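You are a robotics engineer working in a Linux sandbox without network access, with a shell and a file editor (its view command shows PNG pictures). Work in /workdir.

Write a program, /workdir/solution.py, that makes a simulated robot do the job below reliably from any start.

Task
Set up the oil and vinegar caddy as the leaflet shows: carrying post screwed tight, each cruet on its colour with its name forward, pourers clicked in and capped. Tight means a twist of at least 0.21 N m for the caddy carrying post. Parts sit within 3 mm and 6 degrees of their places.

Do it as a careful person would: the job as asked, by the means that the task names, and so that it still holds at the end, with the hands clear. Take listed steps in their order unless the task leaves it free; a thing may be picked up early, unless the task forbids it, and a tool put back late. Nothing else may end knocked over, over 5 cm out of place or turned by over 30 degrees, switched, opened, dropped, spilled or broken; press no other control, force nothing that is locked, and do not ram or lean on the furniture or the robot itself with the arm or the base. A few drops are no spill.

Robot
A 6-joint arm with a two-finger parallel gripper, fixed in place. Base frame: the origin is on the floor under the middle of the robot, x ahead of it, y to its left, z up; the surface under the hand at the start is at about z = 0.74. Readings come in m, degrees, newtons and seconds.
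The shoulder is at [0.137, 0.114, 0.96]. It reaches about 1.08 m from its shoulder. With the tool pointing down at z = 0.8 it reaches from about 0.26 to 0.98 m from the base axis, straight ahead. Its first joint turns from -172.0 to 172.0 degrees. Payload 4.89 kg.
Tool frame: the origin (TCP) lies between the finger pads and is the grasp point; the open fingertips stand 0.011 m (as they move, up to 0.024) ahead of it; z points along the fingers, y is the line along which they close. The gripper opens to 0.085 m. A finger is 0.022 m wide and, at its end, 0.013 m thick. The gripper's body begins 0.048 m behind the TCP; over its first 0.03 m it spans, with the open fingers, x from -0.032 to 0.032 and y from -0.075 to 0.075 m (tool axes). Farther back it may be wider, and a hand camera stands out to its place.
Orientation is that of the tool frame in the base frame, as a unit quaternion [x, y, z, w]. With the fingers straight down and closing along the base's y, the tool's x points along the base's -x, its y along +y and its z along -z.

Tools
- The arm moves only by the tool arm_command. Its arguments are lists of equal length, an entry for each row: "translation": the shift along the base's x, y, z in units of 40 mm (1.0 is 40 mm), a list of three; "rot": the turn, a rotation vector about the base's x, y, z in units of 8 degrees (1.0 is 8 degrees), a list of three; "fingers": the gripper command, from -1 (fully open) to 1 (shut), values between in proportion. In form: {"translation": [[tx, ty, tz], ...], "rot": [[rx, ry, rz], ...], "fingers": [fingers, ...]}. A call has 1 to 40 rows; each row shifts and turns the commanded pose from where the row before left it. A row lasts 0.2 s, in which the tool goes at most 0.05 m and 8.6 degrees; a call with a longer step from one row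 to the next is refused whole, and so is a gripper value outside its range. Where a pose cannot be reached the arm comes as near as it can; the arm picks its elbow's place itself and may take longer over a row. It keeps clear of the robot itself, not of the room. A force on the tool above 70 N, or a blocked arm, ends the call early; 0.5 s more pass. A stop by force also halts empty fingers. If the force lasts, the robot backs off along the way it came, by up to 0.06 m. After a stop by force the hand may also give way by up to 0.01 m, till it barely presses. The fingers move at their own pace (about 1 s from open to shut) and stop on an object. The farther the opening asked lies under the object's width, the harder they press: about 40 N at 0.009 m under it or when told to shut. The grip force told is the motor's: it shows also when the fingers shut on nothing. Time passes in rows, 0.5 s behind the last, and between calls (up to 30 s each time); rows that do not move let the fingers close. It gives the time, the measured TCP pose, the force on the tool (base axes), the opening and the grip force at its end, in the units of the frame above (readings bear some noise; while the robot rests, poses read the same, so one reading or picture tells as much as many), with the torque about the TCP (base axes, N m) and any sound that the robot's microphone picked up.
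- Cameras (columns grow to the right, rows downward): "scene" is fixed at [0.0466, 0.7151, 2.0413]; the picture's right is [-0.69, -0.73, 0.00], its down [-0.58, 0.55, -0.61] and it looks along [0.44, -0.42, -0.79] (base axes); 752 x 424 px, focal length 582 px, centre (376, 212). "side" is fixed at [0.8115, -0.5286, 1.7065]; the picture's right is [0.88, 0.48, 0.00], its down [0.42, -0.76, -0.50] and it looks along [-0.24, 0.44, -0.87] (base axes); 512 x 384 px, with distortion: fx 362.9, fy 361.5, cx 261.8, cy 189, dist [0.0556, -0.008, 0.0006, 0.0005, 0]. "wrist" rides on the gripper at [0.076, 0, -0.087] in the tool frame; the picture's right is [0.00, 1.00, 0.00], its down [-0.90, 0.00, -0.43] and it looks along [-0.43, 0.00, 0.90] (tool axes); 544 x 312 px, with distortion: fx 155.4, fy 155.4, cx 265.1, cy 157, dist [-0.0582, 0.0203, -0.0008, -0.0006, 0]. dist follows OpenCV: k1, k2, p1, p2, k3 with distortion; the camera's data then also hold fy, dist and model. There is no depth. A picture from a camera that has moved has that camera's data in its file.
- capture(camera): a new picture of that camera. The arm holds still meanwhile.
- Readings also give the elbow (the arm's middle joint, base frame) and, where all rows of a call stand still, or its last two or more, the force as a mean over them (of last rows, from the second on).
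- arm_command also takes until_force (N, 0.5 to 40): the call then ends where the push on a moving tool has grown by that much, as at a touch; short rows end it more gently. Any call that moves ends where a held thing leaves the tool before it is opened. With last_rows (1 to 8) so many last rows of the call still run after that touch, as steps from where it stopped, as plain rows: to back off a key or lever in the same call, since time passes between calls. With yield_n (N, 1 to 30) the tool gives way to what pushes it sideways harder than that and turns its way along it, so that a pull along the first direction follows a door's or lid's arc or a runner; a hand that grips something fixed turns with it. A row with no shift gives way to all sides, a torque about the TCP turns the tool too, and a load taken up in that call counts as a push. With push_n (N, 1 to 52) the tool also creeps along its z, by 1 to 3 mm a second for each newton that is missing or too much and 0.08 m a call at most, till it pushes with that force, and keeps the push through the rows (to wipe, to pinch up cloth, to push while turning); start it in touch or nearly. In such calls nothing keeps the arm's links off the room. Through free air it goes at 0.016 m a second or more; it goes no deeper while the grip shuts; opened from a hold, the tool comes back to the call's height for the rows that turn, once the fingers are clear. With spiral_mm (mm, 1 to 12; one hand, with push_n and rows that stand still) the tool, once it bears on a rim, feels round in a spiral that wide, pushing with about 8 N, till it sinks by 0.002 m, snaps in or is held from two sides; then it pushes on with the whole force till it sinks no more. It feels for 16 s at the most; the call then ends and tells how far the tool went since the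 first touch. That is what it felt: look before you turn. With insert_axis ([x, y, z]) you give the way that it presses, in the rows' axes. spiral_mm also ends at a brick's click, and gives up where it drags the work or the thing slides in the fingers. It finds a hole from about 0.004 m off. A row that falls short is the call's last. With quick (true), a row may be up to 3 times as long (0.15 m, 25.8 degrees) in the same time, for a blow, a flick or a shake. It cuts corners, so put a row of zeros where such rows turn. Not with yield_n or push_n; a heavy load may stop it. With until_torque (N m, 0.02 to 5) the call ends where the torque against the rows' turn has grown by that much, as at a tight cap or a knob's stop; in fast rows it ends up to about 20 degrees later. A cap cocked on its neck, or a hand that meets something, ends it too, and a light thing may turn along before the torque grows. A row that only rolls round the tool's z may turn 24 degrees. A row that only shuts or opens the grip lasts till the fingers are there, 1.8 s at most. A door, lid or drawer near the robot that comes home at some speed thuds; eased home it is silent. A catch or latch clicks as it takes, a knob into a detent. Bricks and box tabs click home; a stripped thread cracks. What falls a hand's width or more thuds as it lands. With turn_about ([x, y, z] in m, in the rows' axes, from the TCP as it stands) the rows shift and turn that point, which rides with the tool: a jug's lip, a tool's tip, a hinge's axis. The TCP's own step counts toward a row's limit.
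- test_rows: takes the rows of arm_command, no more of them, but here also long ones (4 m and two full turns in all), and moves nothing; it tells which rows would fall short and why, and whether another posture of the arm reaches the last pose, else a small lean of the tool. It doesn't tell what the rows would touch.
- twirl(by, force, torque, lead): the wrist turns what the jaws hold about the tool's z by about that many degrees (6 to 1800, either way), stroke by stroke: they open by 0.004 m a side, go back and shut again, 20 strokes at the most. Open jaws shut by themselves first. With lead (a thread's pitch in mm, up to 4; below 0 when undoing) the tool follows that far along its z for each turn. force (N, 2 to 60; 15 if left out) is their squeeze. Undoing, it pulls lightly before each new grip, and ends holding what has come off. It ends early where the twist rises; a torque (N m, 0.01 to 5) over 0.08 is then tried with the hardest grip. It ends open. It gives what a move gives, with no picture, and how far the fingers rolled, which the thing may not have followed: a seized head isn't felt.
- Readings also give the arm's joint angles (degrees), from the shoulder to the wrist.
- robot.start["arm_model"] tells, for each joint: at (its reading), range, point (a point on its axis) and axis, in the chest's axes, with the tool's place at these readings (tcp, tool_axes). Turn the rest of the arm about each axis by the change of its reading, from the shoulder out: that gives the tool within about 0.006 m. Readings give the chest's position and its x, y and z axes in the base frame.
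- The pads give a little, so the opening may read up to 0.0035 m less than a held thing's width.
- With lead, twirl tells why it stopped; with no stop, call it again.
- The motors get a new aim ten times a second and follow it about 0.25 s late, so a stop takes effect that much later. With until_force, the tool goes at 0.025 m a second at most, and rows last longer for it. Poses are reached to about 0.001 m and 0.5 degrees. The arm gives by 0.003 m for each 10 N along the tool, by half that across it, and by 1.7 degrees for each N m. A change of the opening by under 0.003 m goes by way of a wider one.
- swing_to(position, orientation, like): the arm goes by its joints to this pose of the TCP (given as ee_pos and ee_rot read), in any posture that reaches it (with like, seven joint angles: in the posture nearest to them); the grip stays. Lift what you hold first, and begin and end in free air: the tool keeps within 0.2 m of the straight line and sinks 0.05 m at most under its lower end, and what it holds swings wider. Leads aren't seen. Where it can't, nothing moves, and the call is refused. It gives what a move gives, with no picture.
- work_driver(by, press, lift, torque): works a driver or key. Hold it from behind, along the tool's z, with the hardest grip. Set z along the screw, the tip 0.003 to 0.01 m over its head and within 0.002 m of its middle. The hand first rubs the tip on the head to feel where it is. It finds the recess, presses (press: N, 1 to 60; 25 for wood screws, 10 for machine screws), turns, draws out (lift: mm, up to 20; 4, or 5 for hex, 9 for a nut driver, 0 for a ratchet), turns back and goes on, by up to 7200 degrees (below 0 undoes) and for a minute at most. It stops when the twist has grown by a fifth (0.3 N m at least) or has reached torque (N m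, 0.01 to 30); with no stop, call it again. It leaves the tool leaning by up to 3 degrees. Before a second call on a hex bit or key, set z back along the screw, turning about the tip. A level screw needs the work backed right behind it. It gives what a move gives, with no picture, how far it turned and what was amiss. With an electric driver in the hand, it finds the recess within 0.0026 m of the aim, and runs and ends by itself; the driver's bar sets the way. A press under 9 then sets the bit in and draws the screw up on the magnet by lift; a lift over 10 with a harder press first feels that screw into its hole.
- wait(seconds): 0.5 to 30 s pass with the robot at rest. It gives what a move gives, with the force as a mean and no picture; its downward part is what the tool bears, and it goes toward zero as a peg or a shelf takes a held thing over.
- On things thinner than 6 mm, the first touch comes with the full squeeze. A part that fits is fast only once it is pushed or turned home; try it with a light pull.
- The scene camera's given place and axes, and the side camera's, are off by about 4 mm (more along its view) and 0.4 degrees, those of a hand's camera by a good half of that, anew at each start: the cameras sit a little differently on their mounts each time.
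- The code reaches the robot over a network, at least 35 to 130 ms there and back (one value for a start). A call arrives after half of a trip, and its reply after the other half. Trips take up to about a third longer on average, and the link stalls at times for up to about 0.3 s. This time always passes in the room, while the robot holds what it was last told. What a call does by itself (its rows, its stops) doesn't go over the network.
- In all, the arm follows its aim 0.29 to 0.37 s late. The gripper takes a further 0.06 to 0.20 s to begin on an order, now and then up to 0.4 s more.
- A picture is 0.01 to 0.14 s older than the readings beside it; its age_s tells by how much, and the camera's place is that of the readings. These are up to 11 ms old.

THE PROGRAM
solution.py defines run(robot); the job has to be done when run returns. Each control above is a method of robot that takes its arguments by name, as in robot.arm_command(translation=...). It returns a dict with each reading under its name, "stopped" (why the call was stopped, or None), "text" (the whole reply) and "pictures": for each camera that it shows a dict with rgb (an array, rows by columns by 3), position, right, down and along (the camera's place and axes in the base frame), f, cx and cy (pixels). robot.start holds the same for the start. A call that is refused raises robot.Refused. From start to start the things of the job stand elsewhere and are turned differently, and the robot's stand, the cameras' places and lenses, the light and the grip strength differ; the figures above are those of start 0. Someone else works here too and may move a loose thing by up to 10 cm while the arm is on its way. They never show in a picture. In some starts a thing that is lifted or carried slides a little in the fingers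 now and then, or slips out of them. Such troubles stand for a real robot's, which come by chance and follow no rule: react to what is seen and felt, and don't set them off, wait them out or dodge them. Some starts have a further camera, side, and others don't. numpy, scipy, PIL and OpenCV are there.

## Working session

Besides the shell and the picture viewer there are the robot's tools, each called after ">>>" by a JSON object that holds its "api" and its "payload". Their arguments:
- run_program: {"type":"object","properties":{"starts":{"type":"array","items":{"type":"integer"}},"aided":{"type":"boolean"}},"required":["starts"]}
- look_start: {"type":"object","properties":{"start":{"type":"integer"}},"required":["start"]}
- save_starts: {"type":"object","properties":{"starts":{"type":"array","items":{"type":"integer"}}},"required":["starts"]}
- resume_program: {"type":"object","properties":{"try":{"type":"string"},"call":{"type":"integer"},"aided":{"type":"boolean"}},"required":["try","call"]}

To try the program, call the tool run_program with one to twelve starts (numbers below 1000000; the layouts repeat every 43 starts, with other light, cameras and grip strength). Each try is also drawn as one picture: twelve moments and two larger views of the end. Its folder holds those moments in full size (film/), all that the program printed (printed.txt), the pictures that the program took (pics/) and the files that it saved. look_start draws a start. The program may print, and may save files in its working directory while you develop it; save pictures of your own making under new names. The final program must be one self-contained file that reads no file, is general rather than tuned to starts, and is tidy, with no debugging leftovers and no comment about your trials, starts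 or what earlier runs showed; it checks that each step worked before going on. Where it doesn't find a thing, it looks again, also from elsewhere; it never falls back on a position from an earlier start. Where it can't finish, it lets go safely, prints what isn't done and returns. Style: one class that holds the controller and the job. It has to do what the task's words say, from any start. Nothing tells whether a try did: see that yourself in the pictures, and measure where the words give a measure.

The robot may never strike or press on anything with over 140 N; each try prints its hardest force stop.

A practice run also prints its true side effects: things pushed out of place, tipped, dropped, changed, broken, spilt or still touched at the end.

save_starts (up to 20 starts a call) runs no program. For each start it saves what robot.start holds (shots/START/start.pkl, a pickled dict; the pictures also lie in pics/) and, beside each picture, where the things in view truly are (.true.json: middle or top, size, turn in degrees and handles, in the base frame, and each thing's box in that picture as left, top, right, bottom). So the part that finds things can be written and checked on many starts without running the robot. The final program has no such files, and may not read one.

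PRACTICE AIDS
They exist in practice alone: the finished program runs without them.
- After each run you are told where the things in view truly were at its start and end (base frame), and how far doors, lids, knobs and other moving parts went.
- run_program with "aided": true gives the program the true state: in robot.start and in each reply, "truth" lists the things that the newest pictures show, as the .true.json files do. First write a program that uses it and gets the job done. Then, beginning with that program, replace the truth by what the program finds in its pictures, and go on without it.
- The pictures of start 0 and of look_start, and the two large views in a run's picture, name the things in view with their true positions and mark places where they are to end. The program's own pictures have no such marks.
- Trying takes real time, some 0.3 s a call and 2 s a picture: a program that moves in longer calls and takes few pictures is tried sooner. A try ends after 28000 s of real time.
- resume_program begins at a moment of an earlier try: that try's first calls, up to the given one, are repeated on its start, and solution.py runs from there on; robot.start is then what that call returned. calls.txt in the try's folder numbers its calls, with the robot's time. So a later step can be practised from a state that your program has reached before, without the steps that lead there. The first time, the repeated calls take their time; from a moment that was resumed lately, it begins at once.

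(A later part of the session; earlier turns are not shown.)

```bash
cd /workdir && cat src/d_see.py
```

```text
    # ---- Finding things ----

    def caddy(self):
        return [self.base] + self.mounted if self.base else []

    def room(self, *left_out):
        """Everything known to stand about, but for the things named and the one in the hand."""
        return without(self.caddy() + self.loose + self.fixtures + self.cradles, self.held, *left_out)

    def ground_under(self, point, kind):
        """The height at which a part stands at a point: on the table, the base or the holder, or in its holes."""
        for item in self.room():
            if item.kind in ("base", "holder") and covers(item, point, 0.002):
                hole = np.linalg.norm(local(item, point)[:2] / MM - HOLDER_HOLES, axis=1).min()
                sunk = (item.kind, kind) == ("holder", "pourer") and hole < 14
                return self.floor + (FLAT[item.kind][2] - sunk * FITS["pourer"][0]) * MM
        return self.floor

    def find_base(self, views, centre, radius, step):
        """The base where the four coloured discs show, or None."""
        grid = plan_grid(np.r_[centre[:2], self.floor + FLAT["base"][2] * MM], radius, step)
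        tones = [paint_tones(red - 0.05, yellow - 0.03) for red, yellow, _ in (log_colour(v.rgb) for v in views)]
        layers = [(np.max([mosaic([view], grid, [np.uint8(tone[colour] * 255)])[0]
                           for view, tone in zip(views, tones)], axis=0),
                   lambda x, y, at=at: contrast(np.hypot(x - at, y) < 24, np.hypot(x - at, y) < 32))
                  for colour, at in DISCS.items()]
        score, place, yaw = best_match(grid, layers, range(0, 360, 5))
        return thing("base", [*place[:2], self.floor], turn(UP, yaw)) if score > 1.7 else None

    def learn_wood(self, views):
        """The table top's colour, from a strip round the base."""
        strip = np.concatenate([between(ring, *subdivide(ring, 5 * MM))
                                for ring in (rectangle(-200, 200, -60, 60, 0), rectangle(-230, 230, -75, 75, 0))])
        pixels = [(view, project(view, world(self.base, strip))) for view in views]
        red, yellow, light = log_colour(np.concatenate([sample(view.rgb, at)[sample(view.free, at) > 0.5]
                                                        for view, at in pixels]))
        hue = red - 0.42 * yellow
        wood = (light > np.percentile(light, 35)) & (yellow > 0.1)
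        wood &= abs(hue - np.median(hue[wood])) < 0.03
        wood &= yellow >= np.percentile(yellow[wood], 65)
        self.wood = np.array([np.median(channel[wood]) for channel in (red, yellow, light)])

    def find_table(self, views):
        """The table top round the base, with its y axis pointing away from the robot, and the wall behind it."""
        grid = plan_grid(self.base.pos, 0.85, 0.01)
        wood, _ = mosaic(views, grid, [view.tones["table"] for view in views])
        length, depth = TABLE
        ahead = heading(self.base.rot[:, 1] * np.sign(self.base.rot[:, 1] @ self.base.pos))

        def weights(x, y):
            return contrast((abs(x) < length / 2) & (abs(y) < depth / 2), (abs(x) < length / 2 + 40) & (abs(y) < depth / 2 + 40))

        _, place, yaw = best_match(grid, [(wood, weights)], ahead - 90 + np.arange(-40, 41, 2), 0.72)
        self.table = thing("table", place, turn(UP, yaw))
        align([self.table], views, [], [0.01, 0.01, 0, 0, 0, 0.03])
        return thing("wall", world(self.table, [0, depth / 2 * MM, 0]), self.table.rot)

    def find_flat(self, kind, views, others):
        """The leaflet, the holder or the loose rail, or None."""
        if kind == "leaflet":
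            height, tone, yaws = 0, "table", heading(self.table.rot[:, 0]) + np.arange(-24, 25, 3)
        else:
            height, tone = (CRADLE_HEIGHT * MM, "brown") if kind == "rail" else (0, "white")
            yaws = heading(self.table.rot[:, 0]) + np.arange(-90, 90, 4)

        def weights(x, y):
            if kind == "leaflet":
                return -contrast((abs(x) < LEAFLET[0]) & (y > 0) & (y < 60), (abs(x) < LEAFLET[0] + 20) & (abs(y - 15) < 45))
            length, width, _ = FLAT[kind]
            inside = (abs(x) < length / 2) & (abs(y) < width / 2)
            for at in DISCS.values() if kind == "rail" else ():
                inside &= np.hypot(x - at, y) > HOLE_RADIUS
            return contrast(inside, (abs(x) < length / 2 + 15) & (abs(y) < width / 2 + 15))

        top = self.floor + height + (FLAT[kind][2] * MM if kind in FLAT else 0)
        grid = plan_grid(np.r_[self.table.pos[:2], top], TABLE[0] * MM / 2 + 0.03, 5 * MM)
        masks = [view.free & ~cover(view, others, 1) for view in views]
        image, seen = mosaic(views, grid, [view.tones[tone] for view in views], masks)
        inside = covers(self.table, grid, 0.005)
        image = (image - 0.5) * np.minimum(seen, 1) * inside if kind == "leaflet" else image * inside
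        score, place, yaw = best_match(grid, [(image, weights)], yaws)
        poses = {"leaflet": [(0, 0)], "holder": [(0, 0), (0, 180)], "rail": [(CRADLE_HEIGHT, 0), (0, 0)]}[kind]
        items = [thing(kind, [*place[:2], self.floor + lift * MM], turn(UP, yaw + half)) for lift, half in poses]
        for item in items:
            item.support, _ = align([item], views, others, [0.01, 0.01, 0, 0, 0, 0.05])
            item.likeness = score
        return max(items, key=lambda item: item.support) if score > 0.3 else None

    def find_flats(self, views):
        """Notes afresh where the table, the wall, the loose rail, the leaflet and the holder are."""
        self.fixtures, self.loose = [self.find_table(views)], []
        for kind in ("leaflet", "holder") if self.fitted("rail", 0) else ("rail", "leaflet", "holder"):
            item = self.find_flat(kind, views, self.room(self.fixtures[0], *self.cradles))
            (self.loose if kind == "rail" else self.fixtures).extend(filter(None, [item]))

    def ground_mask(self, view, others):
        """The pixels that show the table top or what lies on it, less the other things there."""
        rows, columns = view.free.shape
        across, down = np.meshgrid(np.arange(0.5, columns, 2), np.arange(0.5, rows, 2))
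        rays = np.dstack([across, down, np.ones_like(down)]) @ np.linalg.inv(view.lens).T @ view.axes
        ground = view.eye + rays * ((self.floor - view.eye[2]) / np.minimum(rays[..., 2:], -1e-6))
        mask = cv2.resize(np.uint8(covers(self.table, ground, 0.004)), (columns, rows), interpolation=cv2.INTER_NEAREST)
        return mask & view.free & ~cover(view, others, 1)

    def masks_for(self, kind, views, others):
        """For each view, the pixels that may show a loose part of this kind among these other things."""
        for view, item in product(views, [item for item in others if item.kind in FLAT]):
            discount(view, item)
        screens = [item for item in others if item.kind in ROUND or item.kind == "leaflet"]
        if kind == "cruet":
            return [view.free & ~cover(view, screens + [self.base]) for view in views]
        screens.append(thing("studs", self.base.pos, self.base.rot))
        if kind == "post":
            return [view.free & ~cover(view, screens, 1) for view in views]
        return [self.ground_mask(view, screens) for view in views]

    def seeds(self, views, masks, grid, tones, heights, blur):
        """Places where the views agree that something of these tones is there, the surest first."""
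        images = [np.max([view.tones[tone] for tone in tones], axis=0) for view in views]
        layers = []
        for height in heights:
            share, seen = mosaic(views, grid + height * MM * UP, images, masks)
            layers.append(cv2.GaussianBlur(np.float32(share * seen / (seen + 0.3)), (0, 0), blur))
        best = np.max(layers, axis=0) * covers(self.table, grid)
        peaks = (best > 0.3) & (best == cv2.dilate(best, np.ones((2 * round(1.5 * blur) + 3,) * 2)))
        points = (grid + np.take(heights, np.argmax(layers, axis=0))[..., None] * MM * UP)[peaks]
        return points[np.argsort(-best[peaks])]

    def refine(self, part, views, others):
        """Fits a round part's outline to the views; a standing part keeps its height."""
        slack = [0.004, 0.004, 0, 0, 0, 0] if is_standing(part) else [0.004, 0.004, 0.002, 0.08, 0.08, 0.15]
        part.support, _ = align([part], views, others, slack, 5)

    def explain(self, views, masks, others, seed, kinds, colour=None):
        """The part that best explains what the nearest views show at a seed point, or None."""
        showing = [(view, mask) for view, mask in zip(views, masks)
                   if sample(view.free, project(view, seed[None]))[0] > 0.5]
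        showing.sort(key=lambda pair: np.linalg.norm(pair[0].eye - seed))
        if not showing:
            return None
        views, masks = zip(*showing[:6])
        parts = [part for kind in kinds
                 for ground, lying in {(self.floor, True), (self.floor, False), (self.ground_under(seed, kind), False)}
                 for part in likely_poses(views, masks, kind, colour, seed, ground, lying)]
        bar = max([0.15] + [part.likeness - 0.35 for part in parts])
        parts = [part for part in parts if part.likeness > bar]
        for part in parts:
            ground = self.ground_under(part.pos, part.kind)
            if is_standing(part) and part.pos[2] < ground + 0.008:
                part.pos[2] = ground
            self.refine(part, views, others)
            part.likeness = likeness(views, masks, part.kind, colour, part.pos[None], part.rot[None])[0]
            part.merit = part.likeness + part.support + 0.1 * is_standing(part)
        return max((part for part in parts if part.likeness > 0.15 and part.merit > 0.75),
                   key=lambda part: part.merit, default=None)

    def find_parts(self, views, centre, radius, known, wanted):
        """Looks for the wanted round parts, a list of (kind, colour), round a place; the large ones first."""
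        grid = plan_grid(np.r_[centre[:2], self.floor], radius, 3 * MM)
        found = []
        for kind, colour in sorted(item for item in wanted if item[0] in ("cruet", "post")):
            masks = self.masks_for(kind, views, known + found)
            if kind == "cruet":
                seeds = self.seeds(views, masks, grid, [colour], [22, 50], 3)[:2]
            else:
                ground = self.masks_for("pillar", views, known + found)
                seeds = self.seeds(views, ground, grid, ["dark"], [8, 16, 24, 32, 44], 1)[:10]
            parts = [self.explain(views, masks, known + found, seed, [kind], colour) for seed in seeds]
            found += sorted(filter(None, parts), key=lambda part: -part.merit)[:1]
        masks = self.masks_for("pillar", views, known + found)
        left = [kind for kind, _ in wanted if kind in SMALL]
        seeds = self.seeds(views, masks, grid, ["grey"], [10, 20, 30], 1)[:3 * len(left) + 6] if left else []
        offers = [(seed, self.explain(views, masks, known + found, seed, sorted(set(left)))) for seed in seeds]
        while left and (offers := [offer for offer in offers if offer[1]]):
            offers.sort(key=lambda offer: -offer[1].merit)
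            part = offers[0][1]
            if part.kind in left:
                left.remove(part.kind)
                found.append(part)
                masks = [mask & ~cover(view, [part]) for view, mask in zip(views, masks)]
            for index, (seed, other) in enumerate(offers):
                if left and (other.kind not in left or np.linalg.norm(middle_of(other) - middle_of(part)) < 0.035):
                    offers[index] = seed, self.explain(views, masks, known + found, seed, sorted(set(left)))
        return found

    def get_bearings(self):
        """Finds the base and the table, and measures how the hand's camera sits on its mount."""
        views = [make_view(picture) for name, picture in self.robot.start["pictures"].items() if name != "wrist"]
        self.glide(np.r_[self.pos[:2], max(self.pos[2], self.floor + 0.33)])
        for bearing in (0, -35, 35, -70, 70, None):
            self.base = self.find_base(views, [0.45, 0], 0.66, 0.006) if views else None
            if self.base:
                break
            if bearing is None:
                raise RuntimeError("the base is nowhere to be seen")
            self.travel(turn(UP, bearing) @ [0.48, 0, self.floor + 0.36], pointing(bearing, 15))
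            views = [self.snap(), make_view(self.robot.capture(camera="scene")["pictures"]["scene"])]
        ahead = self.base.rot[:, 1] * np.sign(self.base.rot[:, 1] @ self.base.pos)
        yaw, views = heading(ahead), []
        for aside, tilt in ((-0.28, 20), (0, 20), (0, 0), (0.28, 20)):
            rot = pointing(yaw, tilt)
            self.travel(self.base.pos + aside * np.cross(UP, ahead) - 0.02 * ahead + 0.32 * UP, rot)
            views.append(self.snap())
        self.base = self.find_base(views, self.base.pos, 0.3, 0.004) or self.base
        self.learn_wood(views)
        for view in views:
            add_tones(view, self.wood)
        self.find_flats(views)
        ends = world(self.base, np.array([[DISCS["green"], 0, 22], [DISCS["red"], 0, 22]]) * MM)
        for aside, back, height, turned in ((-0.03, 0.03, 0.25, 0), (0, 0.16, 0.21, 0), (0.1, 0, 0.25, 75),
                                            (0, -0.06, 0.25, 150), (-0.1, 0, 0.25, -75)):
            eye = self.base.pos - aside * np.cross(UP, ahead) - back * ahead + height * UP
            views.append(self.look(ends, eye, yaw + turned, 20))
        align([self.base], views, [], [0.01, 0.01, 0, 0, 0, 0.05], 10)
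        slack = [0.005, 0.005, 0.003, 0, 0, 0.02] + [0.003] * 3 + [0.005] * 3
        (_, coarse), (support, fine) = [align([self.base], views, [], slack, reach) for reach in (7, 4)]
        if support < 0.4:
            raise RuntimeError("the base doesn't fit its pictures")
        self.eye_error, self.floor = coarse + fine, self.base.pos[2]

    def survey(self, shift=0.0):
        """Looks over the whole table and notes afresh where everything stands."""
        self.opening, self.survey_views = OPEN, []
        views, yaw = self.survey_views, heading(self.table.rot[:, 1])
        for row, (middle, back, height) in enumerate(((-0.21, 0.02, 0.27), (-0.02, 0.07, 0.27), (0.17, 0.14, 0.26))):
            for along in (np.linspace(-0.5, 0.5, 7) + shift)[::1 if row % 2 else -1]:
                strip = world(self.table, [[along, middle - 0.09, 0], [along, middle + 0.09, 0]])
                views.append(self.look(strip, world(self.table, [along, middle - back, height]), yaw, 20))
        self.fit_caddy(views, True)
        self.find_flats(views)
        self.cradles = self.cradles or [thing("cradle", rail.pos - CRADLE_HEIGHT * MM * UP, rail.rot)
                                        for rail in self.loose if rail.pos[2] > self.floor + 0.007]
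        wanted = [(kind, colour if kind == "cruet" else None) for kind, colour, _ in STEPS if kind != "rail"]
        for item in self.mounted:
            if item.kind != "rail":
                wanted.remove((item.kind, item.colour if item.kind == "cruet" else None))
        self.loose += self.find_parts(views, self.table.pos, TABLE[0] * MM / 2 + 0.02, self.room(), wanted)

    def move_caddy(self, base):
        """Notes that the base, with all that is on it, stands at another pose."""
        rot = base.rot @ self.base.rot.T
        for item in self.caddy()[::-1]:
            item.pos, item.rot = base.pos + rot @ (item.pos - self.base.pos), rot @ item.rot

    def fit_caddy(self, views, search):
        """Fits the base and all that is on it to the views. Returns whether it was found."""
        others = without(self.loose, self.held) + ([self.carried()] if self.held else [])
        caddy = [copy_of(item) for item in self.caddy()]
        if align(caddy, views, others, [0.002, 0.002, 0, 0, 0, 0.01])[0] > 0.45:
            align(caddy[:1], views, caddy[1:] + others, [0.001, 0.001, 0, 0, 0, 0.005], 3)
            self.move_caddy(caddy[0])
            return True
        found = search and self.find_base(views, self.base.pos, 0.3, 0.004)
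        if not found:
            return False
        self.move_caddy(found)
        align(self.caddy(), views, others, [0.006, 0.006, 0, 0, 0, 0.05], 10)
        return self.fit_caddy(views, False)
```

```bash
cd /workdir && cat src/e_job.py
```

```text
    # ---- Picking and placing ----

    def look_at_rail(self, rail):
        ends = world(rail, np.outer([-0.17, 0, 0.17], [1, 0, 0]))
        ahead = self.table.rot[:, 1]
        return [self.look(ends, rail.pos + 0.22 * UP + offset, heading(ahead))
                for offset in (0.06 * rail.rot[:, 0], -0.06 * rail.rot[:, 0] - 0.12 * ahead)]

    def inspect(self, part):
        """Looks at a loose part closely, and round about if it isn't there. Notes its pose; returns the pictures."""
        others = self.room(part)
        for _ in range(3):
            middle = middle_of(part)
            if part.kind == "rail":
                views = self.look_at_rail(part)
                align([part], views, others, [0.005, 0.005, 0, 0, 0, 0.03], 8)
                if align([part], views, others, [0.002, 0.002, 0.0002, 0, 0, 0.01], 4)[0] > 0.4:
                    return views
                break
            views = self.look_round(part, 2 if is_standing(part) and part.kind != "pourer" else 3)
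            seed = middle if part.kind in SMALL or not is_standing(part) else part.pos + 0.02 * UP
            offers = list(filter(None, [self.explain(views, self.masks_for(part.kind, views, others), others, seed,
                                                     SMALL if part.kind in SMALL else [part.kind], part.colour)]))
            if not offers or offers[0].support < 0.6:
                offers += self.find_parts(views, middle, 0.13, others, [(part.kind, part.colour)])
            if not offers:
                break
            vars(part).update(vars(max(offers, key=lambda offer: offer.merit)))
            if np.linalg.norm(middle_of(part) - middle) < 0.02:
                return views
        raise RuntimeError(f"the {part.kind} isn't where it was")

    def grasps(self, part, tilts, left_out=(), awkward=False):
        """The grasps with these tilts that the arm reaches and that leave a gap round the hand, the best first.

        Awkward ones are off the pads' middle, shallow, or lean sideways over a lying part."""
        *heights, width, bite = np.array(GRIPS[part.kind]) * MM
        lying, yaws, variants = not is_standing(part), YAWS, [(0, 0, 0)]
        if part.kind == "rail":
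            yaws, variants = heading(part.rot[:, 0]) + np.array([0, 180]), product((0, -0.025, 0.025), [0], [0])
        elif lying:
            yaws = heading(part.rot[:, 2]) + np.array([0, 180])
            variants = product([0], (0, -0.006, -0.011), (0, -6, 6, -12, 12)) if awkward else variants
        elif awkward:
            variants = product((0, -0.007, 0.007), {0, bite * (part.kind != "pourer")}, [0])
        scene, found = obstacles(self.room(part, *left_out)), []
        for (aside, along, lean), yaw, tilt in product(variants, yaws, tilts):
            point, rot = world(part, UP * (heights[lying] + along)), turn(part.rot[:, 2], lean) @ pointing(yaw, tilt)
            depth = 0.012 if lying else bite + 0.006 * abs(np.sin(np.radians(tilt)))
            depth = min(depth, point[2] - self.floor - 0.0025 - (width / 2 + 0.017) * abs(np.sin(np.radians(lean))))
            pos = point + aside * unit(flat(rot[:, 0])) - rot @ pad_point(width, tilt, depth)
            if depth < 0.002 or not self.can_reach(np.array([pos, pos + 0.03 * UP]), rot).all():
                continue
            for spare in (0.016, 0.009, 0.006)[:2 + awkward]:
                gap = min(self.clearance(scene, pos, rot, opening, 0.012) for opening in (width + spare, width))
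                cost = (abs(tilt) / 30 + abs(lean) / 10 + (abs(aside) + abs(along) + 0.016 - spare) / 0.008
                        - gap / 0.003 + self.effort(pos, rot))
                if gap > 0.001 and lowest_point(rot, width + spare) + pos[2] > self.floor + 0.0015:
                    found.append(SimpleNamespace(pos=pos, rot=rot, opening=width + spare, gap=gap, cost=cost))
                    if gap > 0.006:
                        break
                elif gap < -0.008:
                    break
        return sorted(found, key=lambda grasp: grasp.cost)

    def plumb_grasps(self, part, *left_out):
        """The grasps of a standing part from straight above."""
        return self.grasps(part, [0], left_out) if is_standing(part) else []

    def any_grasps(self, part):
        return self.grasps(part, SLANTS) or self.grasps(part, SLANTS[:5], awkward=True)

    def upright_grasps(self, part, *left_out):
        """The grasps in which the hand can hold a part upright; of a lying one, those that point toward its foot."""
        if is_standing(part):
            return self.any_grasps(part)
        return [grasp for grasp in self.grasps(part, (-52, -45, -38, 38, 45, 52), left_out)
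                if grasp.rot[:, 2] @ part.rot[:, 2] < -0.3]

    def effort(self, pos, rot):
        """A small cost for rolling the wrist far from where it is, or toward the end of its range."""
        roll, now = self.posture(pos, rot)[1], self.posture(self.pos, self.rot)[1]
        return abs(roll - now) / 400 + abs(roll) / 400

    def placings(self, part, load, goal, turns, *left_out):
        """Tool poses that bring a part, held as load, to the goal, turned about the vertical by these angles."""
        scene, found = obstacles(self.room(part, *left_out)), []
        opening = GRIPS[part.kind][2] * MM + RELEASE
        for angle in turns:
            rot = turn(UP, angle) @ goal.rot @ load.rot.T
            pos = goal.pos - rot @ load.pos
            if self.can_reach(pos, rot) and self.can_reach(pos + 0.06 * UP, rot):
                gap = self.clearance(scene, pos, rot, opening, 0.012)
                if gap > 0.0015 and lowest_point(rot, opening) + pos[2] > self.floor - MM:
                    cost = self.effort(pos, rot) - gap / 0.004
                    found.append(SimpleNamespace(pos=pos, rot=rot, angle=angle, cost=cost))
        return sorted(found, key=lambda placing: placing.cost)

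    def pick(self, part, grasp, views):
        """Grips a part after a last look at it from close by."""
        self.opening = grasp.opening
        rise = world(part, skin_of(part.kind))[:, 2].max() + 0.045 - grasp.pos[2]
        self.travel(grasp.pos + max(rise, 0.04) * UP, grasp.rot)
        last, before, others = self.snap(), middle_of(part), self.room(part)
        if align([copy_of(part)], [last], others, np.full(6, 1e-4), 3)[0] < 0.15:
            raise RuntimeError(f"the {part.kind} isn't where it was")
        if part.kind != "rail":
            self.refine(part, views + [last], others)
        pos = grasp.pos + middle_of(part) - before
        self.glide(pos + 0.04 * UP, grasp.rot, 0.012)
        self.glide(pos + 0.03 * UP, grasp.rot, 0.0025)
        if self.glide(pos, grasp.rot, 0.002, until_force=6) and self.seen_pos[2] > pos[2] + 0.002:
            raise RuntimeError(f"the hand met something on its way to the {part.kind}")
        self.set_fingers(0.0)
        self.stay(2)
        width = self.reply["gripper_width"]
        if not -0.006 < width - GRIPS[part.kind][2] * MM < 0.003:
            raise RuntimeError(f"the fingers didn't get the {part.kind}")
        load = seen_from(part, self.seen_pos, self.seen_rot)
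        load.pos[1] = 0
        askew = load.rot[:, 0 if part.kind == "rail" else 2]
        load.rot = Rotation.from_rotvec(np.cross(askew, unit(askew * [1, 0, 1]))).as_matrix() @ load.rot
        self.held, self.in_hand, self.held_width = part, load, width

    def lift(self, height):
        self.glide(self.pos + 0.012 * UP, step=0.003)
        self.glide(self.pos + (height - 0.012) * UP, step=0.01)

    def let_go(self):
        """Opens the fingers and draws the hand up and off. Returns the part, now where it was put."""
        part, put = self.held, self.carried()
        part.pos, part.rot = put.pos, put.rot
        self.held = self.in_hand = None
        self.set_fingers(self.held_width + RELEASE)
        self.lift(0.045)
        self.opening = OPEN
        return part

    def put_down(self, goal, turns):
        """Sets the held part down at a goal, turned by one of these angles."""
        placings = self.placings(self.held, self.in_hand, goal, turns)
        if not placings:
            raise RuntimeError(f"there is no room to put the {goal.kind} down")
        pos, rot = placings[0].pos, placings[0].rot
        self.travel(pos + 0.035 * UP, rot)
        self.glide(pos + 0.023 * UP, rot, 0.002)
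        if not self.glide(pos - 0.016 * UP, rot, 0.001, until_force=2):
            raise RuntimeError(f"the {goal.kind} didn't reach the table")
        part = self.let_go()
        part.pos[2] = goal.pos[2]
        if is_standing(goal):
            part.rot = turn(UP, heading(part.rot[:, 0]))

    def free_spots(self, part):
        """Places on the table with room round them, the best first."""
        grid = world(self.table, plan_grid(np.zeros(3), 0.56, 0.035).reshape(-1, 3))
        radius = np.linalg.norm(grid[:, :2], axis=1)
        grid = grid[covers(self.table, grid, 0.07) & (radius > 0.45) & (radius < 0.88)]
        grid = grid[np.linalg.norm(flat(grid - middle_of(part)), axis=1) > 0.05]
        scene = obstacles(self.room(part))
        gaps = np.array([distance(scene, point + np.outer([0.005, 0.02], UP), 0.1) for point in grid])
        order = np.argsort(np.linalg.norm(grid - part.pos, axis=1) / 8 - gaps)
        return grid[order][gaps[order] > 0.035]

    def moves_aside(self, part):
        """Grasps and goals that stand a part on a free spot, or else lay it there so that it can be stood up."""
        spots = self.free_spots(part)[:16]
        for spot, grasp in product(spots, self.upright_grasps(part)[:6]):
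            yield grasp, thing(part.kind, spot, np.eye(3)), YAWS
        grasps = [] if is_standing(part) else self.any_grasps(part)[:8]
        for spot, angle in product(spots if grasps else [], (180, 135, 225, 90, 270)):
            feet, rots = resting_poses(part.kind, np.array([[*spot[:2], 0, heading(spot) + angle, 89]]), self.floor)
            goal = thing(part.kind, feet[0], rots[0])
            gap = distance(obstacles(self.room(part)), world(goal, skin_of(part.kind)), 0.02)
            if gap > 0.015 and self.upright_grasps(goal, part):
                goal.rot = goal.rot @ turn(UP, heading(goal.rot[2]) - heading(part.rot[2]))
                yield from ((grasp, goal, [0]) for grasp in grasps)

    def way_aside(self, part):
        """The first of a round part's moves aside that the hand has room for, or None."""
        return next(((grasp, goal, turns) for grasp, goal, turns in (self.moves_aside(part) if part.kind in ROUND else [])
                     if self.placings(part, seen_from(part, grasp.pos, grasp.rot), goal, turns[::2])), None)

    def stand_aside(self, part, views):
        """Moves a part to a free spot. Returns whether there was a way."""
        way = self.way_aside(part)
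        if way:
            self.pick(part, way[0], views)
            self.lift(0.045)
            self.put_down(*way[1:])
        return bool(way)

    def make_room(self, part, possible):
        """Moves away one of the fewest loose parts that have to go for some move of a part to become possible."""
        loose = self.loose
        blockers = [item for item in without(loose, part) if item.kind in ROUND]
        blockers.sort(key=lambda item: (item.kind != "pourer", -np.linalg.norm(middle_of(item) - middle_of(part))))
        for item in list(blockers):
            self.loose = without(loose, *without(blockers, item))
            if possible():
                blockers = without(blockers, item)
        self.loose = without(loose, *blockers)
        helps, self.loose = possible(), loose
        if not (helps and any(self.stand_aside(item, self.inspect(item)) for item in blockers[::-1])):
            raise RuntimeError(f"there is no room for the hand at the {part.kind}")

    def clear_caddy(self):
        """Takes off whatever has come to lie on the base or the rail."""
        for part in [item for item in self.loose if item.kind in ROUND]:
            points = world(part, skin_of(part.kind))
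            if any(item.kind in ("base", "rail") and covers(item, points, 0.002).any() for item in self.room()):
                views = self.inspect(part)
                while not self.stand_aside(part, views):
                    self.make_room(part, lambda: self.way_aside(part))

    # ---- The job ----

    def seat_of(self, kind, colour, at, proud=False):
        """Where a part belongs, or where it is set in; pourers and caps go by where their cruet stands."""
        seat = thing(kind, world(self.base, np.array([at, 0, SEATS[kind] + proud * PROUD.get(kind, 0)]) * MM),
                     self.base.rot, colour)
        if kind in ("pourer", "cap"):
            seat.pos[:2] = self.fitted("cruet", at).pos[:2]
        return seat

    def fitted(self, kind, at):
        return next((item for item in self.mounted if item.kind == kind and item.at == at), None)

    def on_top(self, cruet):
        return list(filter(None, [self.fitted("pourer", cruet.at), self.fitted("cap", cruet.at)]))

    def grasp_for(self, part, goal):
        """The best grasp in which the hand can bring a part to its seat, or None."""
        grasps = self.plumb_grasps(part)
        if part.kind in ("pourer", "cap") and not grasps:
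            grasps = self.upright_grasps(part)
        for turns in {"cruet": [[0], YAWS], "rail": [[0, 180]]}.get(part.kind, [YAWS]):
            for grasp in grasps if len(turns) < 3 else grasps[:4]:
                if self.placings(part, seen_from(part, grasp.pos, grasp.rot), goal, turns):
                    return grasp
        return None

    def fetch(self, kind, colour, at):
        """Picks up a part of this kind so that it can be set in from above."""
        goal = self.seat_of(kind, colour, at, True)
        for _ in range(8):
            parts = [item for item in self.loose if item.kind == kind and (kind != "cruet" or item.colour == colour)]
            if not parts:
                raise RuntimeError(f"no {kind} is to be seen")
            part = min(parts, key=lambda item: min((grasp.cost for grasp in self.plumb_grasps(item)), default=99))
            views = self.inspect(part)
            if part.kind != kind:
                continue
            if kind == "cruet" and is_standing(part):
                self.find_name(part, views)
            grasp = self.grasp_for(part, goal)
            if grasp:
                self.pick(part, grasp, views)
                return self.lift(0.035)
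            if self.plumb_grasps(part):
                self.make_room(part, lambda: self.grasp_for(part, goal))
            elif not self.stand_aside(part, views):
                self.make_room(part, lambda: self.grasp_for(part, goal) or self.way_aside(part))
        raise RuntimeError(f"the {kind} can't be gripped")

    def find_name(self, cruet, views):
        """Looks at a loose cruet from the sides till it has seen which way the name faces."""
        views = views + [view for view in self.survey_views if np.linalg.norm(view.eye - cruet.pos) < 0.4]
        for angles in ((-25, 0, 25), (35, 60), (-35, -60), None):
            if read_name(cruet, views, self.room(cruet)) > 0.3 or not angles:
                return
            views.append(self.look_at_name(cruet, angles))

    def look_at_name(self, cruet, angles):
        front = world(cruet, np.array([[0, -24, 40], [0, -24, 80]]) * MM)
        return self.look(front, [world(cruet, turn(UP, angle) @ [0, -0.16, 0.19]) for angle in angles])

    def set_in(self, kind, colour, at):
        """Brings the held part to its seat, after a look at the caddy, and presses it home."""
        part, ahead = self.held, self.table.rot[:, 1]
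        middle = world(self.base, np.array([[0.6 * at - 70, 0, 22], [0.6 * at + 70, 0, 22]]) * MM)
        eye = middle.mean(0) + max(170 + SEATS[kind], 250) * MM * UP - (0.11 if kind == "rail" else 0.02) * ahead
        if not self.fit_caddy([self.look(middle, eye, heading(ahead) + 90 * (kind == "rail"))], True):
            raise RuntimeError("the caddy isn't where it was")
        goal = self.seat_of(kind, colour, at, True)
        placings = self.placings(part, self.in_hand, goal, [0, 180] if kind == "rail" else YAWS)
        if kind in ("cruet", "rail"):
            placings.sort(key=lambda placing: abs(wrap(placing.angle)))
        if not placings:
            raise RuntimeError(f"there is no room to set the {kind} in")
        pos, rot = placings[0].pos, placings[0].rot
        depth, push = FITS[kind]
        self.travel(pos + (depth + 27) * MM * UP, rot)
        self.glide(pos + (depth + 15) * MM * UP, rot, 0.002)
        touched = self.glide(pos + (depth + 6) * MM * UP, rot, 0.001, until_force=4)
        if not (touched or self.glide(pos - 0.009 * UP, rot, 0.001, until_force=4)):
            raise RuntimeError(f"the {kind} met nothing at its seat")
        for _ in range(2):
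            if self.seen_pos[2] > pos[2] + 0.0035 and not self.clicked:
                self.stay(3, push_n=push, spiral_mm=4, insert_axis=[0, 0, -1])
        if kind in ("pillar", "rail", "pourer") and not self.clicked:
            self.stay(4, push_n=push, insert_axis=[0, 0, -1])
        if self.seen_pos[2] > pos[2] + 0.004 and not self.clicked:
            raise RuntimeError(f"the {kind} doesn't go in")
        if kind == "cruet":
            self.reseat(goal.pos, 0)
        part.at, part.colour, part.fast = at, colour, kind not in PROUD
        self.loose, self.mounted = without(self.loose, part), self.mounted + [part]
        try:
            if kind == "post":
                self.screw_tight(part)
            else:
                self.let_go()
        finally:
            part.pos, part.rot = self.seat_of(kind, colour, at).pos, turn(UP, heading(part.rot[:, 0]))

    def reseat(self, seat, angle):
        """Lifts the held cruet a little in its hole, turns it, and lowers it onto the very middle of its disc."""
        self.glide(self.pos + 0.003 * UP, step=0.001)
        if angle:
            self.glide(self.pos, turn(UP, angle) @ self.rot)
        for _ in range(3):
            error = flat(seat - self.carried().pos)
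            if np.linalg.norm(error) > 0.0004:
                self.glide(self.pos + error, step=0.001)
        self.glide(self.pos - 0.008 * UP, step=0.001, until_force=3)

    def check_seat(self, part):
        """Looks whether a part of the caddy sits at its seat; if not, it no longer counts to the caddy."""
        views = self.look_at_rail(part) if part.kind == "rail" else self.look_round(part, 2)
        if not self.fit_caddy(views, False):
            raise RuntimeError("the caddy isn't where it was")
        seen = copy_of(part)
        turns = [0, 0.01, 0.01] if part.kind == "rail" else [0, 0, 0]
        seen.support, _ = align([seen], views, self.room(part), [0.002, 0.002, 0.002] + turns)
        seen.likeness = 1 if part.kind == "rail" else likeness(views, [view.free for view in views], part.kind,
                                                               part.colour, seen.pos[None], seen.rot[None])[0]
        self.seen = seen
        if seen.support < 0.35 or seen.likeness < 0 or np.linalg.norm(seen.pos - part.pos) > 0.0055:
            self.mounted = without(self.mounted, part)
            raise RuntimeError(f"the {part.kind} doesn't sit in its place")
        if part.kind == "rail":
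            part.pos[:2] = seen.pos[:2]
        elif part.colour:
            cruet = self.fitted("cruet", part.at)
            self.refine(cruet, views, self.room(cruet))
            for item in self.on_top(cruet):
                item.pos[:2] = cruet.pos[:2]
        return views

    def screw_tight(self, post):
        """Runs the post in the fingers down its thread, till it takes the twist without turning on."""
        self.held = self.in_hand = None
        for _ in range(4):
            self.note(self.robot.twirl(by=1800, force=15, torque=TWIST, lead=1.0))
            self.pos, self.rot, opening = self.seen_pos, self.seen_rot, self.reply["gripper_width"]
            if "twist" in (self.reply["stopped"] or ""):
                self.set_fingers(0.0)
                self.stay(2)
                post.fast = self.send([self.pos] * 30, turn(np.outer(np.arange(1, 31), UP), -0.7) @ self.rot,
                                      until_torque=TWIST)
            self.set_fingers(opening)
            if post.fast:
                break
        self.lift(0.045)
        self.opening = OPEN

    def press_home(self, pourer):
        """Presses on a pourer's collar with the fingertips, one to each side of the spout."""
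        self.opening = 0.014
        pos = world(pourer, UP * (ROUND["pourer"][2][1] * MM + fingertip_reach(self.opening)))
        scene, rots = obstacles(self.room(pourer)), pointing(YAWS, 0)
        rot = min(rots[self.can_reach(pos, rots)], default=pointing(0, 0),
                  key=lambda rot: self.effort(pos, rot) - self.clearance(scene, pos, rot, self.opening, 0.012) / 0.004)
        self.travel(pos + 0.045 * UP, rot)
        self.glide(pos + 0.033 * UP, rot, 0.002)
        if self.glide(pos - 0.005 * UP, rot, 0.001, until_force=4):
            self.stay(4, push_n=20)
        self.lift(0.045)
        self.opening = OPEN

    def holds_on(self):
        """Whether a light pull at the held pourer takes up the weight of its cruet."""
        start = self.pos
        self.glide(start + 0.007 * UP, step=0.001)
        self.note(self.robot.wait(seconds=4))
        pull = -self.reply["force"][2]
        self.glide(start - 0.004 * UP, step=0.001, until_force=6)
        return pull > 0.7

    def make_fast(self, part, views):
        """Screws or presses home a post or pourer that sits loose at its seat."""
        if part.kind == "pourer":
            if not self.clicked:
                self.press_home(part)
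            part.fast = self.clicked
        grasps = [] if part.fast else self.plumb_grasps(part)
        if grasps:
            seat = part.pos.copy()
            self.pick(part, grasps[0], views)
            if part.kind == "post":
                self.screw_tight(part)
            else:
                part.fast = self.holds_on() or self.clicked
                self.let_go()
            part.pos, part.rot = seat, np.eye(3)
        if not part.fast:
            raise RuntimeError(f"the {part.kind} doesn't get fast")

    def turn_in_place(self, cruet, angle, views):
        """Centres a cruet on its disc and turns it by an angle, or by as much of it as there is room for."""
        on_top, seat = self.on_top(cruet), self.seat_of("cruet", cruet.colour, cruet.at).pos
        grasps = self.plumb_grasps(cruet, *on_top)[:20]
        for share in (1, 0.7, 0.45, 0.25):
            goal = thing("cruet", seat, turn(UP, share * angle) @ cruet.rot)
            moves = [(grasp, placing) for grasp in grasps
                     for placing in self.placings(cruet, seen_from(cruet, grasp.pos, grasp.rot), goal, [0], *on_top)
                     if abs(self.posture(placing.pos, placing.rot)[1] - self.posture(grasp.pos, grasp.rot)[1]) < 181]
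            if moves:
                self.pick(cruet, min(moves, key=lambda move: move[0].cost + move[1].cost)[0], views)
                self.reseat(seat, share * angle)
                self.let_go()
                cruet.pos, cruet.rot = seat, turn(UP, heading(cruet.rot[:, 0]))
                return
        raise RuntimeError("there is no room to turn the cruet")

    def true_up(self, cruet, degrees, millimetres):
        """Reads the name of a cruet in the caddy, and sets it right till it is centred and faces the front."""
        for _ in range(6):
            views = [self.look_at_name(cruet, [angle]) for angle in (-25, 25)]
            seen, others = copy_of(cruet), self.room(cruet)
            self.refine(seen, views, others)
            if seen.support < 0.3:
                raise RuntimeError("the cruet isn't where it was")
            sure = read_name(seen, views, others) > 0.15
            cruet.rot, error = seen.rot, wrap(heading(self.base.rot[:, 0]) - heading(seen.rot[:, 0]))
            offset = np.linalg.norm(flat(cruet.pos - self.seat_of("cruet", cruet.colour, cruet.at).pos))
            self.name_error = round(error, 1), bool(sure), round(offset / MM, 1)
            if abs(error) > degrees or offset > millimetres * MM:
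                self.turn_in_place(cruet, error, views)
            elif sure:
                return
        raise RuntimeError("the cruet's name doesn't come to face the front")

    def mount(self, kind, colour, at):
        """Does one step of the leaflet, or what is left of it."""
        if not self.fitted(kind, at):
            self.clear_caddy()
            self.fetch(kind, colour, at)
            self.clicked = False
            self.set_in(kind, colour, at)
        part = self.fitted(kind, at)
        views = self.check_seat(part)
        if not part.fast:
            self.make_fast(part, views)
        if kind == "cruet":
            self.true_up(part, 2.3, 1.6)

    def free_hand(self):
        """Puts back what the hand still holds and draws it up. Returns the part that it has lost, if any."""
        part = self.held
        if part and self.reply["gripper_width"] > self.held_width - 0.005:
            if any(part is item for item in self.mounted):
                self.glide(self.pos - 0.012 * UP, step=0.001, until_force=3)
                self.let_go()
            else:
                self.lift(0.06)
                self.put_down(copy_of(part), YAWS if part.kind in ROUND and is_standing(part) else [0])
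            return None
        self.held = self.in_hand = None
        self.set_fingers(min(self.reply["gripper_width"] + RELEASE, OPEN))
        self.lift(0.05)
        self.opening = OPEN
        return part

    def recover(self, attempt, step):
        """Frees the hand and looks over the table again; a part that slipped may have fallen into its seat."""
        lost = self.free_hand()
        if lost and lost.kind == step[0] and not self.fitted(step[0], step[2]):
            part = self.seat_of(*step)
            part.at, part.fast = step[2], part.kind not in PROUD
            if np.linalg.norm(flat(self.pos - part.pos)) < 0.03:
                self.mounted.append(part)
                with suppress(RuntimeError):
                    self.check_seat(part)
        self.survey(0.05 * (attempt % 3 - 1))

    def persist(self, action, step):
        """Tries an action for a step of the leaflet till it works, with a fresh look round after each trouble."""
        for attempt in range(TRIES):
            try:
                if not self.eye_error.any():
                    self.get_bearings()
                if attempt or not self.survey_views:
                    self.recover(attempt + 1, step)
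                return action(*step)
            except (RuntimeError, self.robot.Refused) as trouble:
                print(f"{describe(step)}: {trouble}.")
        raise RuntimeError(f"{describe(step)} didn't work in {TRIES} tries")

    def last_look(self, kind, colour, at):
        """Makes sure that a cruet is still capped and still shows its name."""
        self.mount(kind, colour, at)
        self.true_up(self.fitted("cruet", at), 3.5, 2.1)

    def work(self):
        tasks = [(self.mount, step) for step in STEPS] + [(self.last_look, step) for step in STEPS[-4:]]
        try:
            while tasks:
                self.persist(*tasks[0])
                tasks.pop(0)
            print("The caddy is set up.")
        except RuntimeError as trouble:
            print(f"Stopped, as {trouble}. Not done or not checked: "
                  + ", ".join(dict.fromkeys(describe(step) for _, step in tasks)) + ".")
            with suppress(RuntimeError, self.robot.Refused):
                self.free_hand()
        with suppress(RuntimeError, self.robot.Refused):
            self.glide(np.r_[self.pos[:2], max(self.pos[2], self.floor + 0.36)])


def run(robot):
    Caddy(robot).work()
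```

```bash
cd /workdir && cat dev.py rd.py; ls runs | tail -12
```

```text
# ======== development hooks (not part of the final program) ========
import pickle as _pk, time as _tm, traceback as _tb
_log=open('log.txt','w'); _shots=open('shots.pk','wb'); _n=[0,0]; _truth={}
np.set_printoptions(precision=1,suppress=True,linewidth=250)
def _P(*a): print(f'[{_n[0]}|{_n[1]}]',*a,file=_log,flush=True)
class _Rb:
    def __init__(s,r): s.r=r; s.start=r.start; s.Refused=r.Refused
    def __getattr__(s,k):
        def f(**kw):
            rep=getattr(s.r,k)(**kw); _n[0]+=1
            if k=='capture':
                c=dict(rep['pictures'][kw['camera']]); j=s.job
                c.update(truth=rep.get('truth'),ee_pos=j.seen_pos,ee_rot=j.seen_rot,w=j.reply['gripper_width'],eye_error=j.eye_error,wood=j.wood,floor=j.floor,call=_n[0],subject=_truth.get('subject'),
                         items=[(i.kind,i.colour,i.pos.copy(),i.rot.copy()) for i in j.room()],held=j.held and (j.held.kind,j.held.colour,j.in_hand.pos,j.in_hand.rot),who=[x.name for x in _tb.extract_stack() if x.name in vars(Caddy)])
                _pk.dump(c,_shots); _shots.flush(); _n[1]+=1
                if rep.get('truth') is not None:
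                    _truth['now']=rep['truth']
                    if j.held: _P('   held',_err(j.carried()))
            else:
                ex=[l for l in rep['text'].split('\n') if l.split(':')[0] not in('time','ee_pos','ee_rot','force','wrist_torque','gripper_width','finger_force','joint angles','elbow','chest position','chest axes',"joints allow a turn about the tool's z of",'truth','mean force','stops so far')]
                opt={a:b for a,b in kw.items() if a not in('translation','rot','fingers')}
                if ex or (opt and k!='wait' and opt!={'until_force':6}): _P('     .',k if k!='arm_command' else '',opt,np.array(rep['ee_pos'])*1e3,'F',rep['force'],'w',rep['gripper_width'],' | '.join(l.split('; the commanded')[0] for l in ex).replace('the force on the tool changed by as much as was asked','touch').replace('the tool went since the first touch','went').replace('stopped in row 3: it sank and bears again, or is held from two sides','sank')[:300])
            return rep
        return f
def _err(p):
    T=[t for t in _truth.get('now',[]) if t['name'].split()[-1]==p.kind and (p.kind!='cruet' or p.colour in t['name'])]
    m=middle_of(p)+(p.kind=='rail')*.0035*UP+(p.kind=='base')*.036*UP; s=f"{p.kind}{'-'+p.colour if p.colour else ''}@{m*1e3} t{np.degrees(np.arccos(min(p.rot[2,2],1))):.0f} L{getattr(p,'likeness',0):.2f} S{getattr(p,'support',0):.2f}"
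    if T:
        t=min(T,key=lambda t:np.linalg.norm(t['centre']-m)); s+=f" err{(m-t['centre'])*1e3} t{t['tilt']}"
        if p.kind in('cruet','rail','base'): s+=f" dyaw {wrap(heading(p.rot[:,0])-t['yaw']):.1f}"
    return s
def _odd(p):
    T=[t for t in _truth.get('now',[]) if t['name'].split()[-1]==p.kind]
    m=middle_of(p)+(p.kind=='base')*.036*UP+(p.kind=='rail')*.0035*UP
    return not T or not is_standing(p) or min(np.linalg.norm(t['centre']-m) for t in T)>.0025
def _wrap(name,after):
    f=getattr(Caddy,name)
    def g(s,*a,**k):
        if name in('inspect','check_seat','find_name','true_up','pick'): _truth['subject']=(a[0].kind,a[0].colour,a[0].pos.copy(),a[0].rot.copy(),_n[1])
        try: r=f(s,*a,**k)
        except Exception as e:
            if name=='check_seat' and hasattr(s,'seen'): _P('   seen',_err(s.seen))
            if not getattr(e,'_s',0): _P('!!',name,repr(e),'' if type(e) is RuntimeError else _tb.format_exc(),_tb.extract_tb(e.__traceback__)[-1].name); e._s=1
            raise
        m=after(s,a,r)
        if m is not None: _P(name,m)
        return r
    setattr(Caddy,name,g)
def _sv(s,a,r):
    _truth['now']=s.robot.r.capture(camera='scene').get('truth') or []; _n[0]+=1
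    return f'{len(s.loose)} loose, fixtures {[i.kind for i in s.fixtures]} cpu {_tm.process_time():.0f}\n    '+'\n    '.join(e for p in [s.base]+s.loose for e in [_err(p)] if _odd(p))
_wrap('get_bearings',lambda s,a,r:f'eye {s.eye_error[:3]*1e3} {np.degrees(s.eye_error[3:])*10} floor {s.floor:.4f} wood {s.wood*100} {[i.kind for i in s.fixtures]}')
_wrap('survey',_sv)
_wrap('inspect',lambda s,a,r:_err(a[0]))
_wrap('pick',lambda s,a,r:f"{a[0].kind} gap {a[1].gap*1e3:.0f} tilt {np.degrees(np.arccos(min(1,-a[1].rot[2,2]))):.0f} w {s.held_width*1e3:.1f} F {s.reply['finger_force']} inhand {s.in_hand.pos*1e3}")
_wrap('put_down',lambda s,a,r:f'{a[0].kind} {a[0].pos*1e3}')
_wrap('find_name',lambda s,a,r:_err(a[0]))
_wrap('set_in',lambda s,a,r:f'{a} click {s.clicked} fast {s.mounted[-1].fast} '+_err(s.base))
_wrap('check_seat',lambda s,a,r:f'off {(s.seen.pos-s.seat_of(a[0].kind,a[0].colour,a[0].at).pos)*1e3} '+_err(s.seen))
_wrap('make_fast',lambda s,a,r:f'{a[0].kind} click {s.clicked}')
_wrap('holds_on',lambda s,a,r:f'{r}')
_wrap('last_look',lambda s,a,r:f"{a} t {s.reply['time']}")
_wrap('true_up',lambda s,a,r:f'{s.name_error} '+_err(a[0]))
_wrap('mount',lambda s,a,r:f"{a} t {s.reply['time']} cpu {_tm.process_time():.0f}")
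_wrap('turn_in_place',lambda s,a,r:f'{s.name_error}')
_wrap('reseat',lambda s,a,r:f'{(s.carried().pos-a[0])*1e3}')
_wrap('recover',lambda s,a,r:None)
_wrap('make_room',lambda s,a,r:'')
_wrap('stand_aside',lambda s,a,r:f'{a[0].kind} {r}')
def run(robot):
    rb=_Rb(robot); job=Caddy(rb); rb.job=job
    try: job.work()
    except Exception as e: _P('FATAL',_tb.format_exc()); print('FATAL',repr(e))
    T=robot.capture(camera='scene').get('truth')
    if T:
        b=[t for t in T if 'base' in t['name']][0]; c=np.array(b['centre'][:2]); rot=turn(UP,b['yaw'])
        on=[np.array(t['centre'][:2]) for t in T if t['name'].split()[-1] in('pillar','post') and t['centre'][2]>.78]
        pil=sorted([p for p in on if np.linalg.norm(p-c)>.1],key=lambda p:(p-c)@rot[:2,0])
        if len(pil)==2:
            c=np.mean([c]+on,0); y=heading(pil[1]-pil[0]); rot=turn(UP,y)
            _P('END',*[f"{col} {(np.r_[t['centre'][:2]-c,0]@rot)[:2]*1e3-[DISCS[col],0]} {wrap(t['yaw']-y):.1f}" for col in DISCS for t in T if col in t['name']])
    _P('end cpu',_tm.process_time())
import pickle,numpy as np,sol
from sol import *
np.set_printoptions(precision=2,suppress=True,linewidth=220)
def shots(run):
    f=open(f'runs/{run}/shots.pk','rb')
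    while True:
        try: yield pickle.load(f)
        except EOFError: return
def view_of(c,eye=None,wood=None):
    v=make_view(c,c['eye_error'] if eye is None else eye)
    hand=SimpleNamespace(solids=hand_of(round(c['w']/MM))[0],pos=c['ee_pos'],rot=c['ee_rot'])
    v.free&=~cover(v,[hand],3)
    w=c['wood'] if wood is None else wood
    if w is not None: add_tones(v,w)
    return v
def items_of(c): return [thing(k,p,r,col) for k,col,p,r in c['items']]
def truth_of(c,name): return [t for t in c['truth'] or [] if name in t['name']]
def draw(v,items,scale=2):
    im=cv2.resize(v.rgb,None,fx=scale,fy=scale,interpolation=cv2.INTER_CUBIC)
    for it in items:
        if it.kind in('wall',): continue
        p,_=outline(v,it)
        if len(p):
            for u in project(v,p):
                if abs(u).max()<2000: cv2.circle(im,tuple(np.int32((u+.5)*scale-.5)),0,(0,255,0) if it.kind in ROUND else (255,0,255),-1)
    return im
def unwrap(v,cr):
    a=np.radians(np.arange(180,360,1)+.5); h=np.arange(90,30,-.5)
    P=np.dstack(np.broadcast_arrays(21.7*np.cos(a)[None],21.7*np.sin(a)[None],h[:,None]))*MM
    return np.uint8(sample(v.rgb,project(v,world(cr,P))))
def job_of(c,start=0):
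    st=pickle.load(open(f'shots/{start}/start.pkl','rb')); j=Caddy(SimpleNamespace(start=st))
    its=items_of(c); j.base=its[0]; j.floor=c['floor']; j.wood=c['wood']; j.eye_error=c['eye_error']
    j.fixtures=[i for i in its if i.kind in('wall','leaflet','holder','cradle')]
    j.loose=[i for i in its[1:] if i.kind not in('wall','leaflet','holder','cradle')]
    w=j.fixtures[0]; j.table=thing('table',world(w,[0,-TABLE[1]/2*MM,0]),w.rot)
    return j
018_start25
018_start4
019_start0
019_start16
019_start2
019_start25
020_start16
020_start23
020_start26
020_start29
020_start30
020_start5
```

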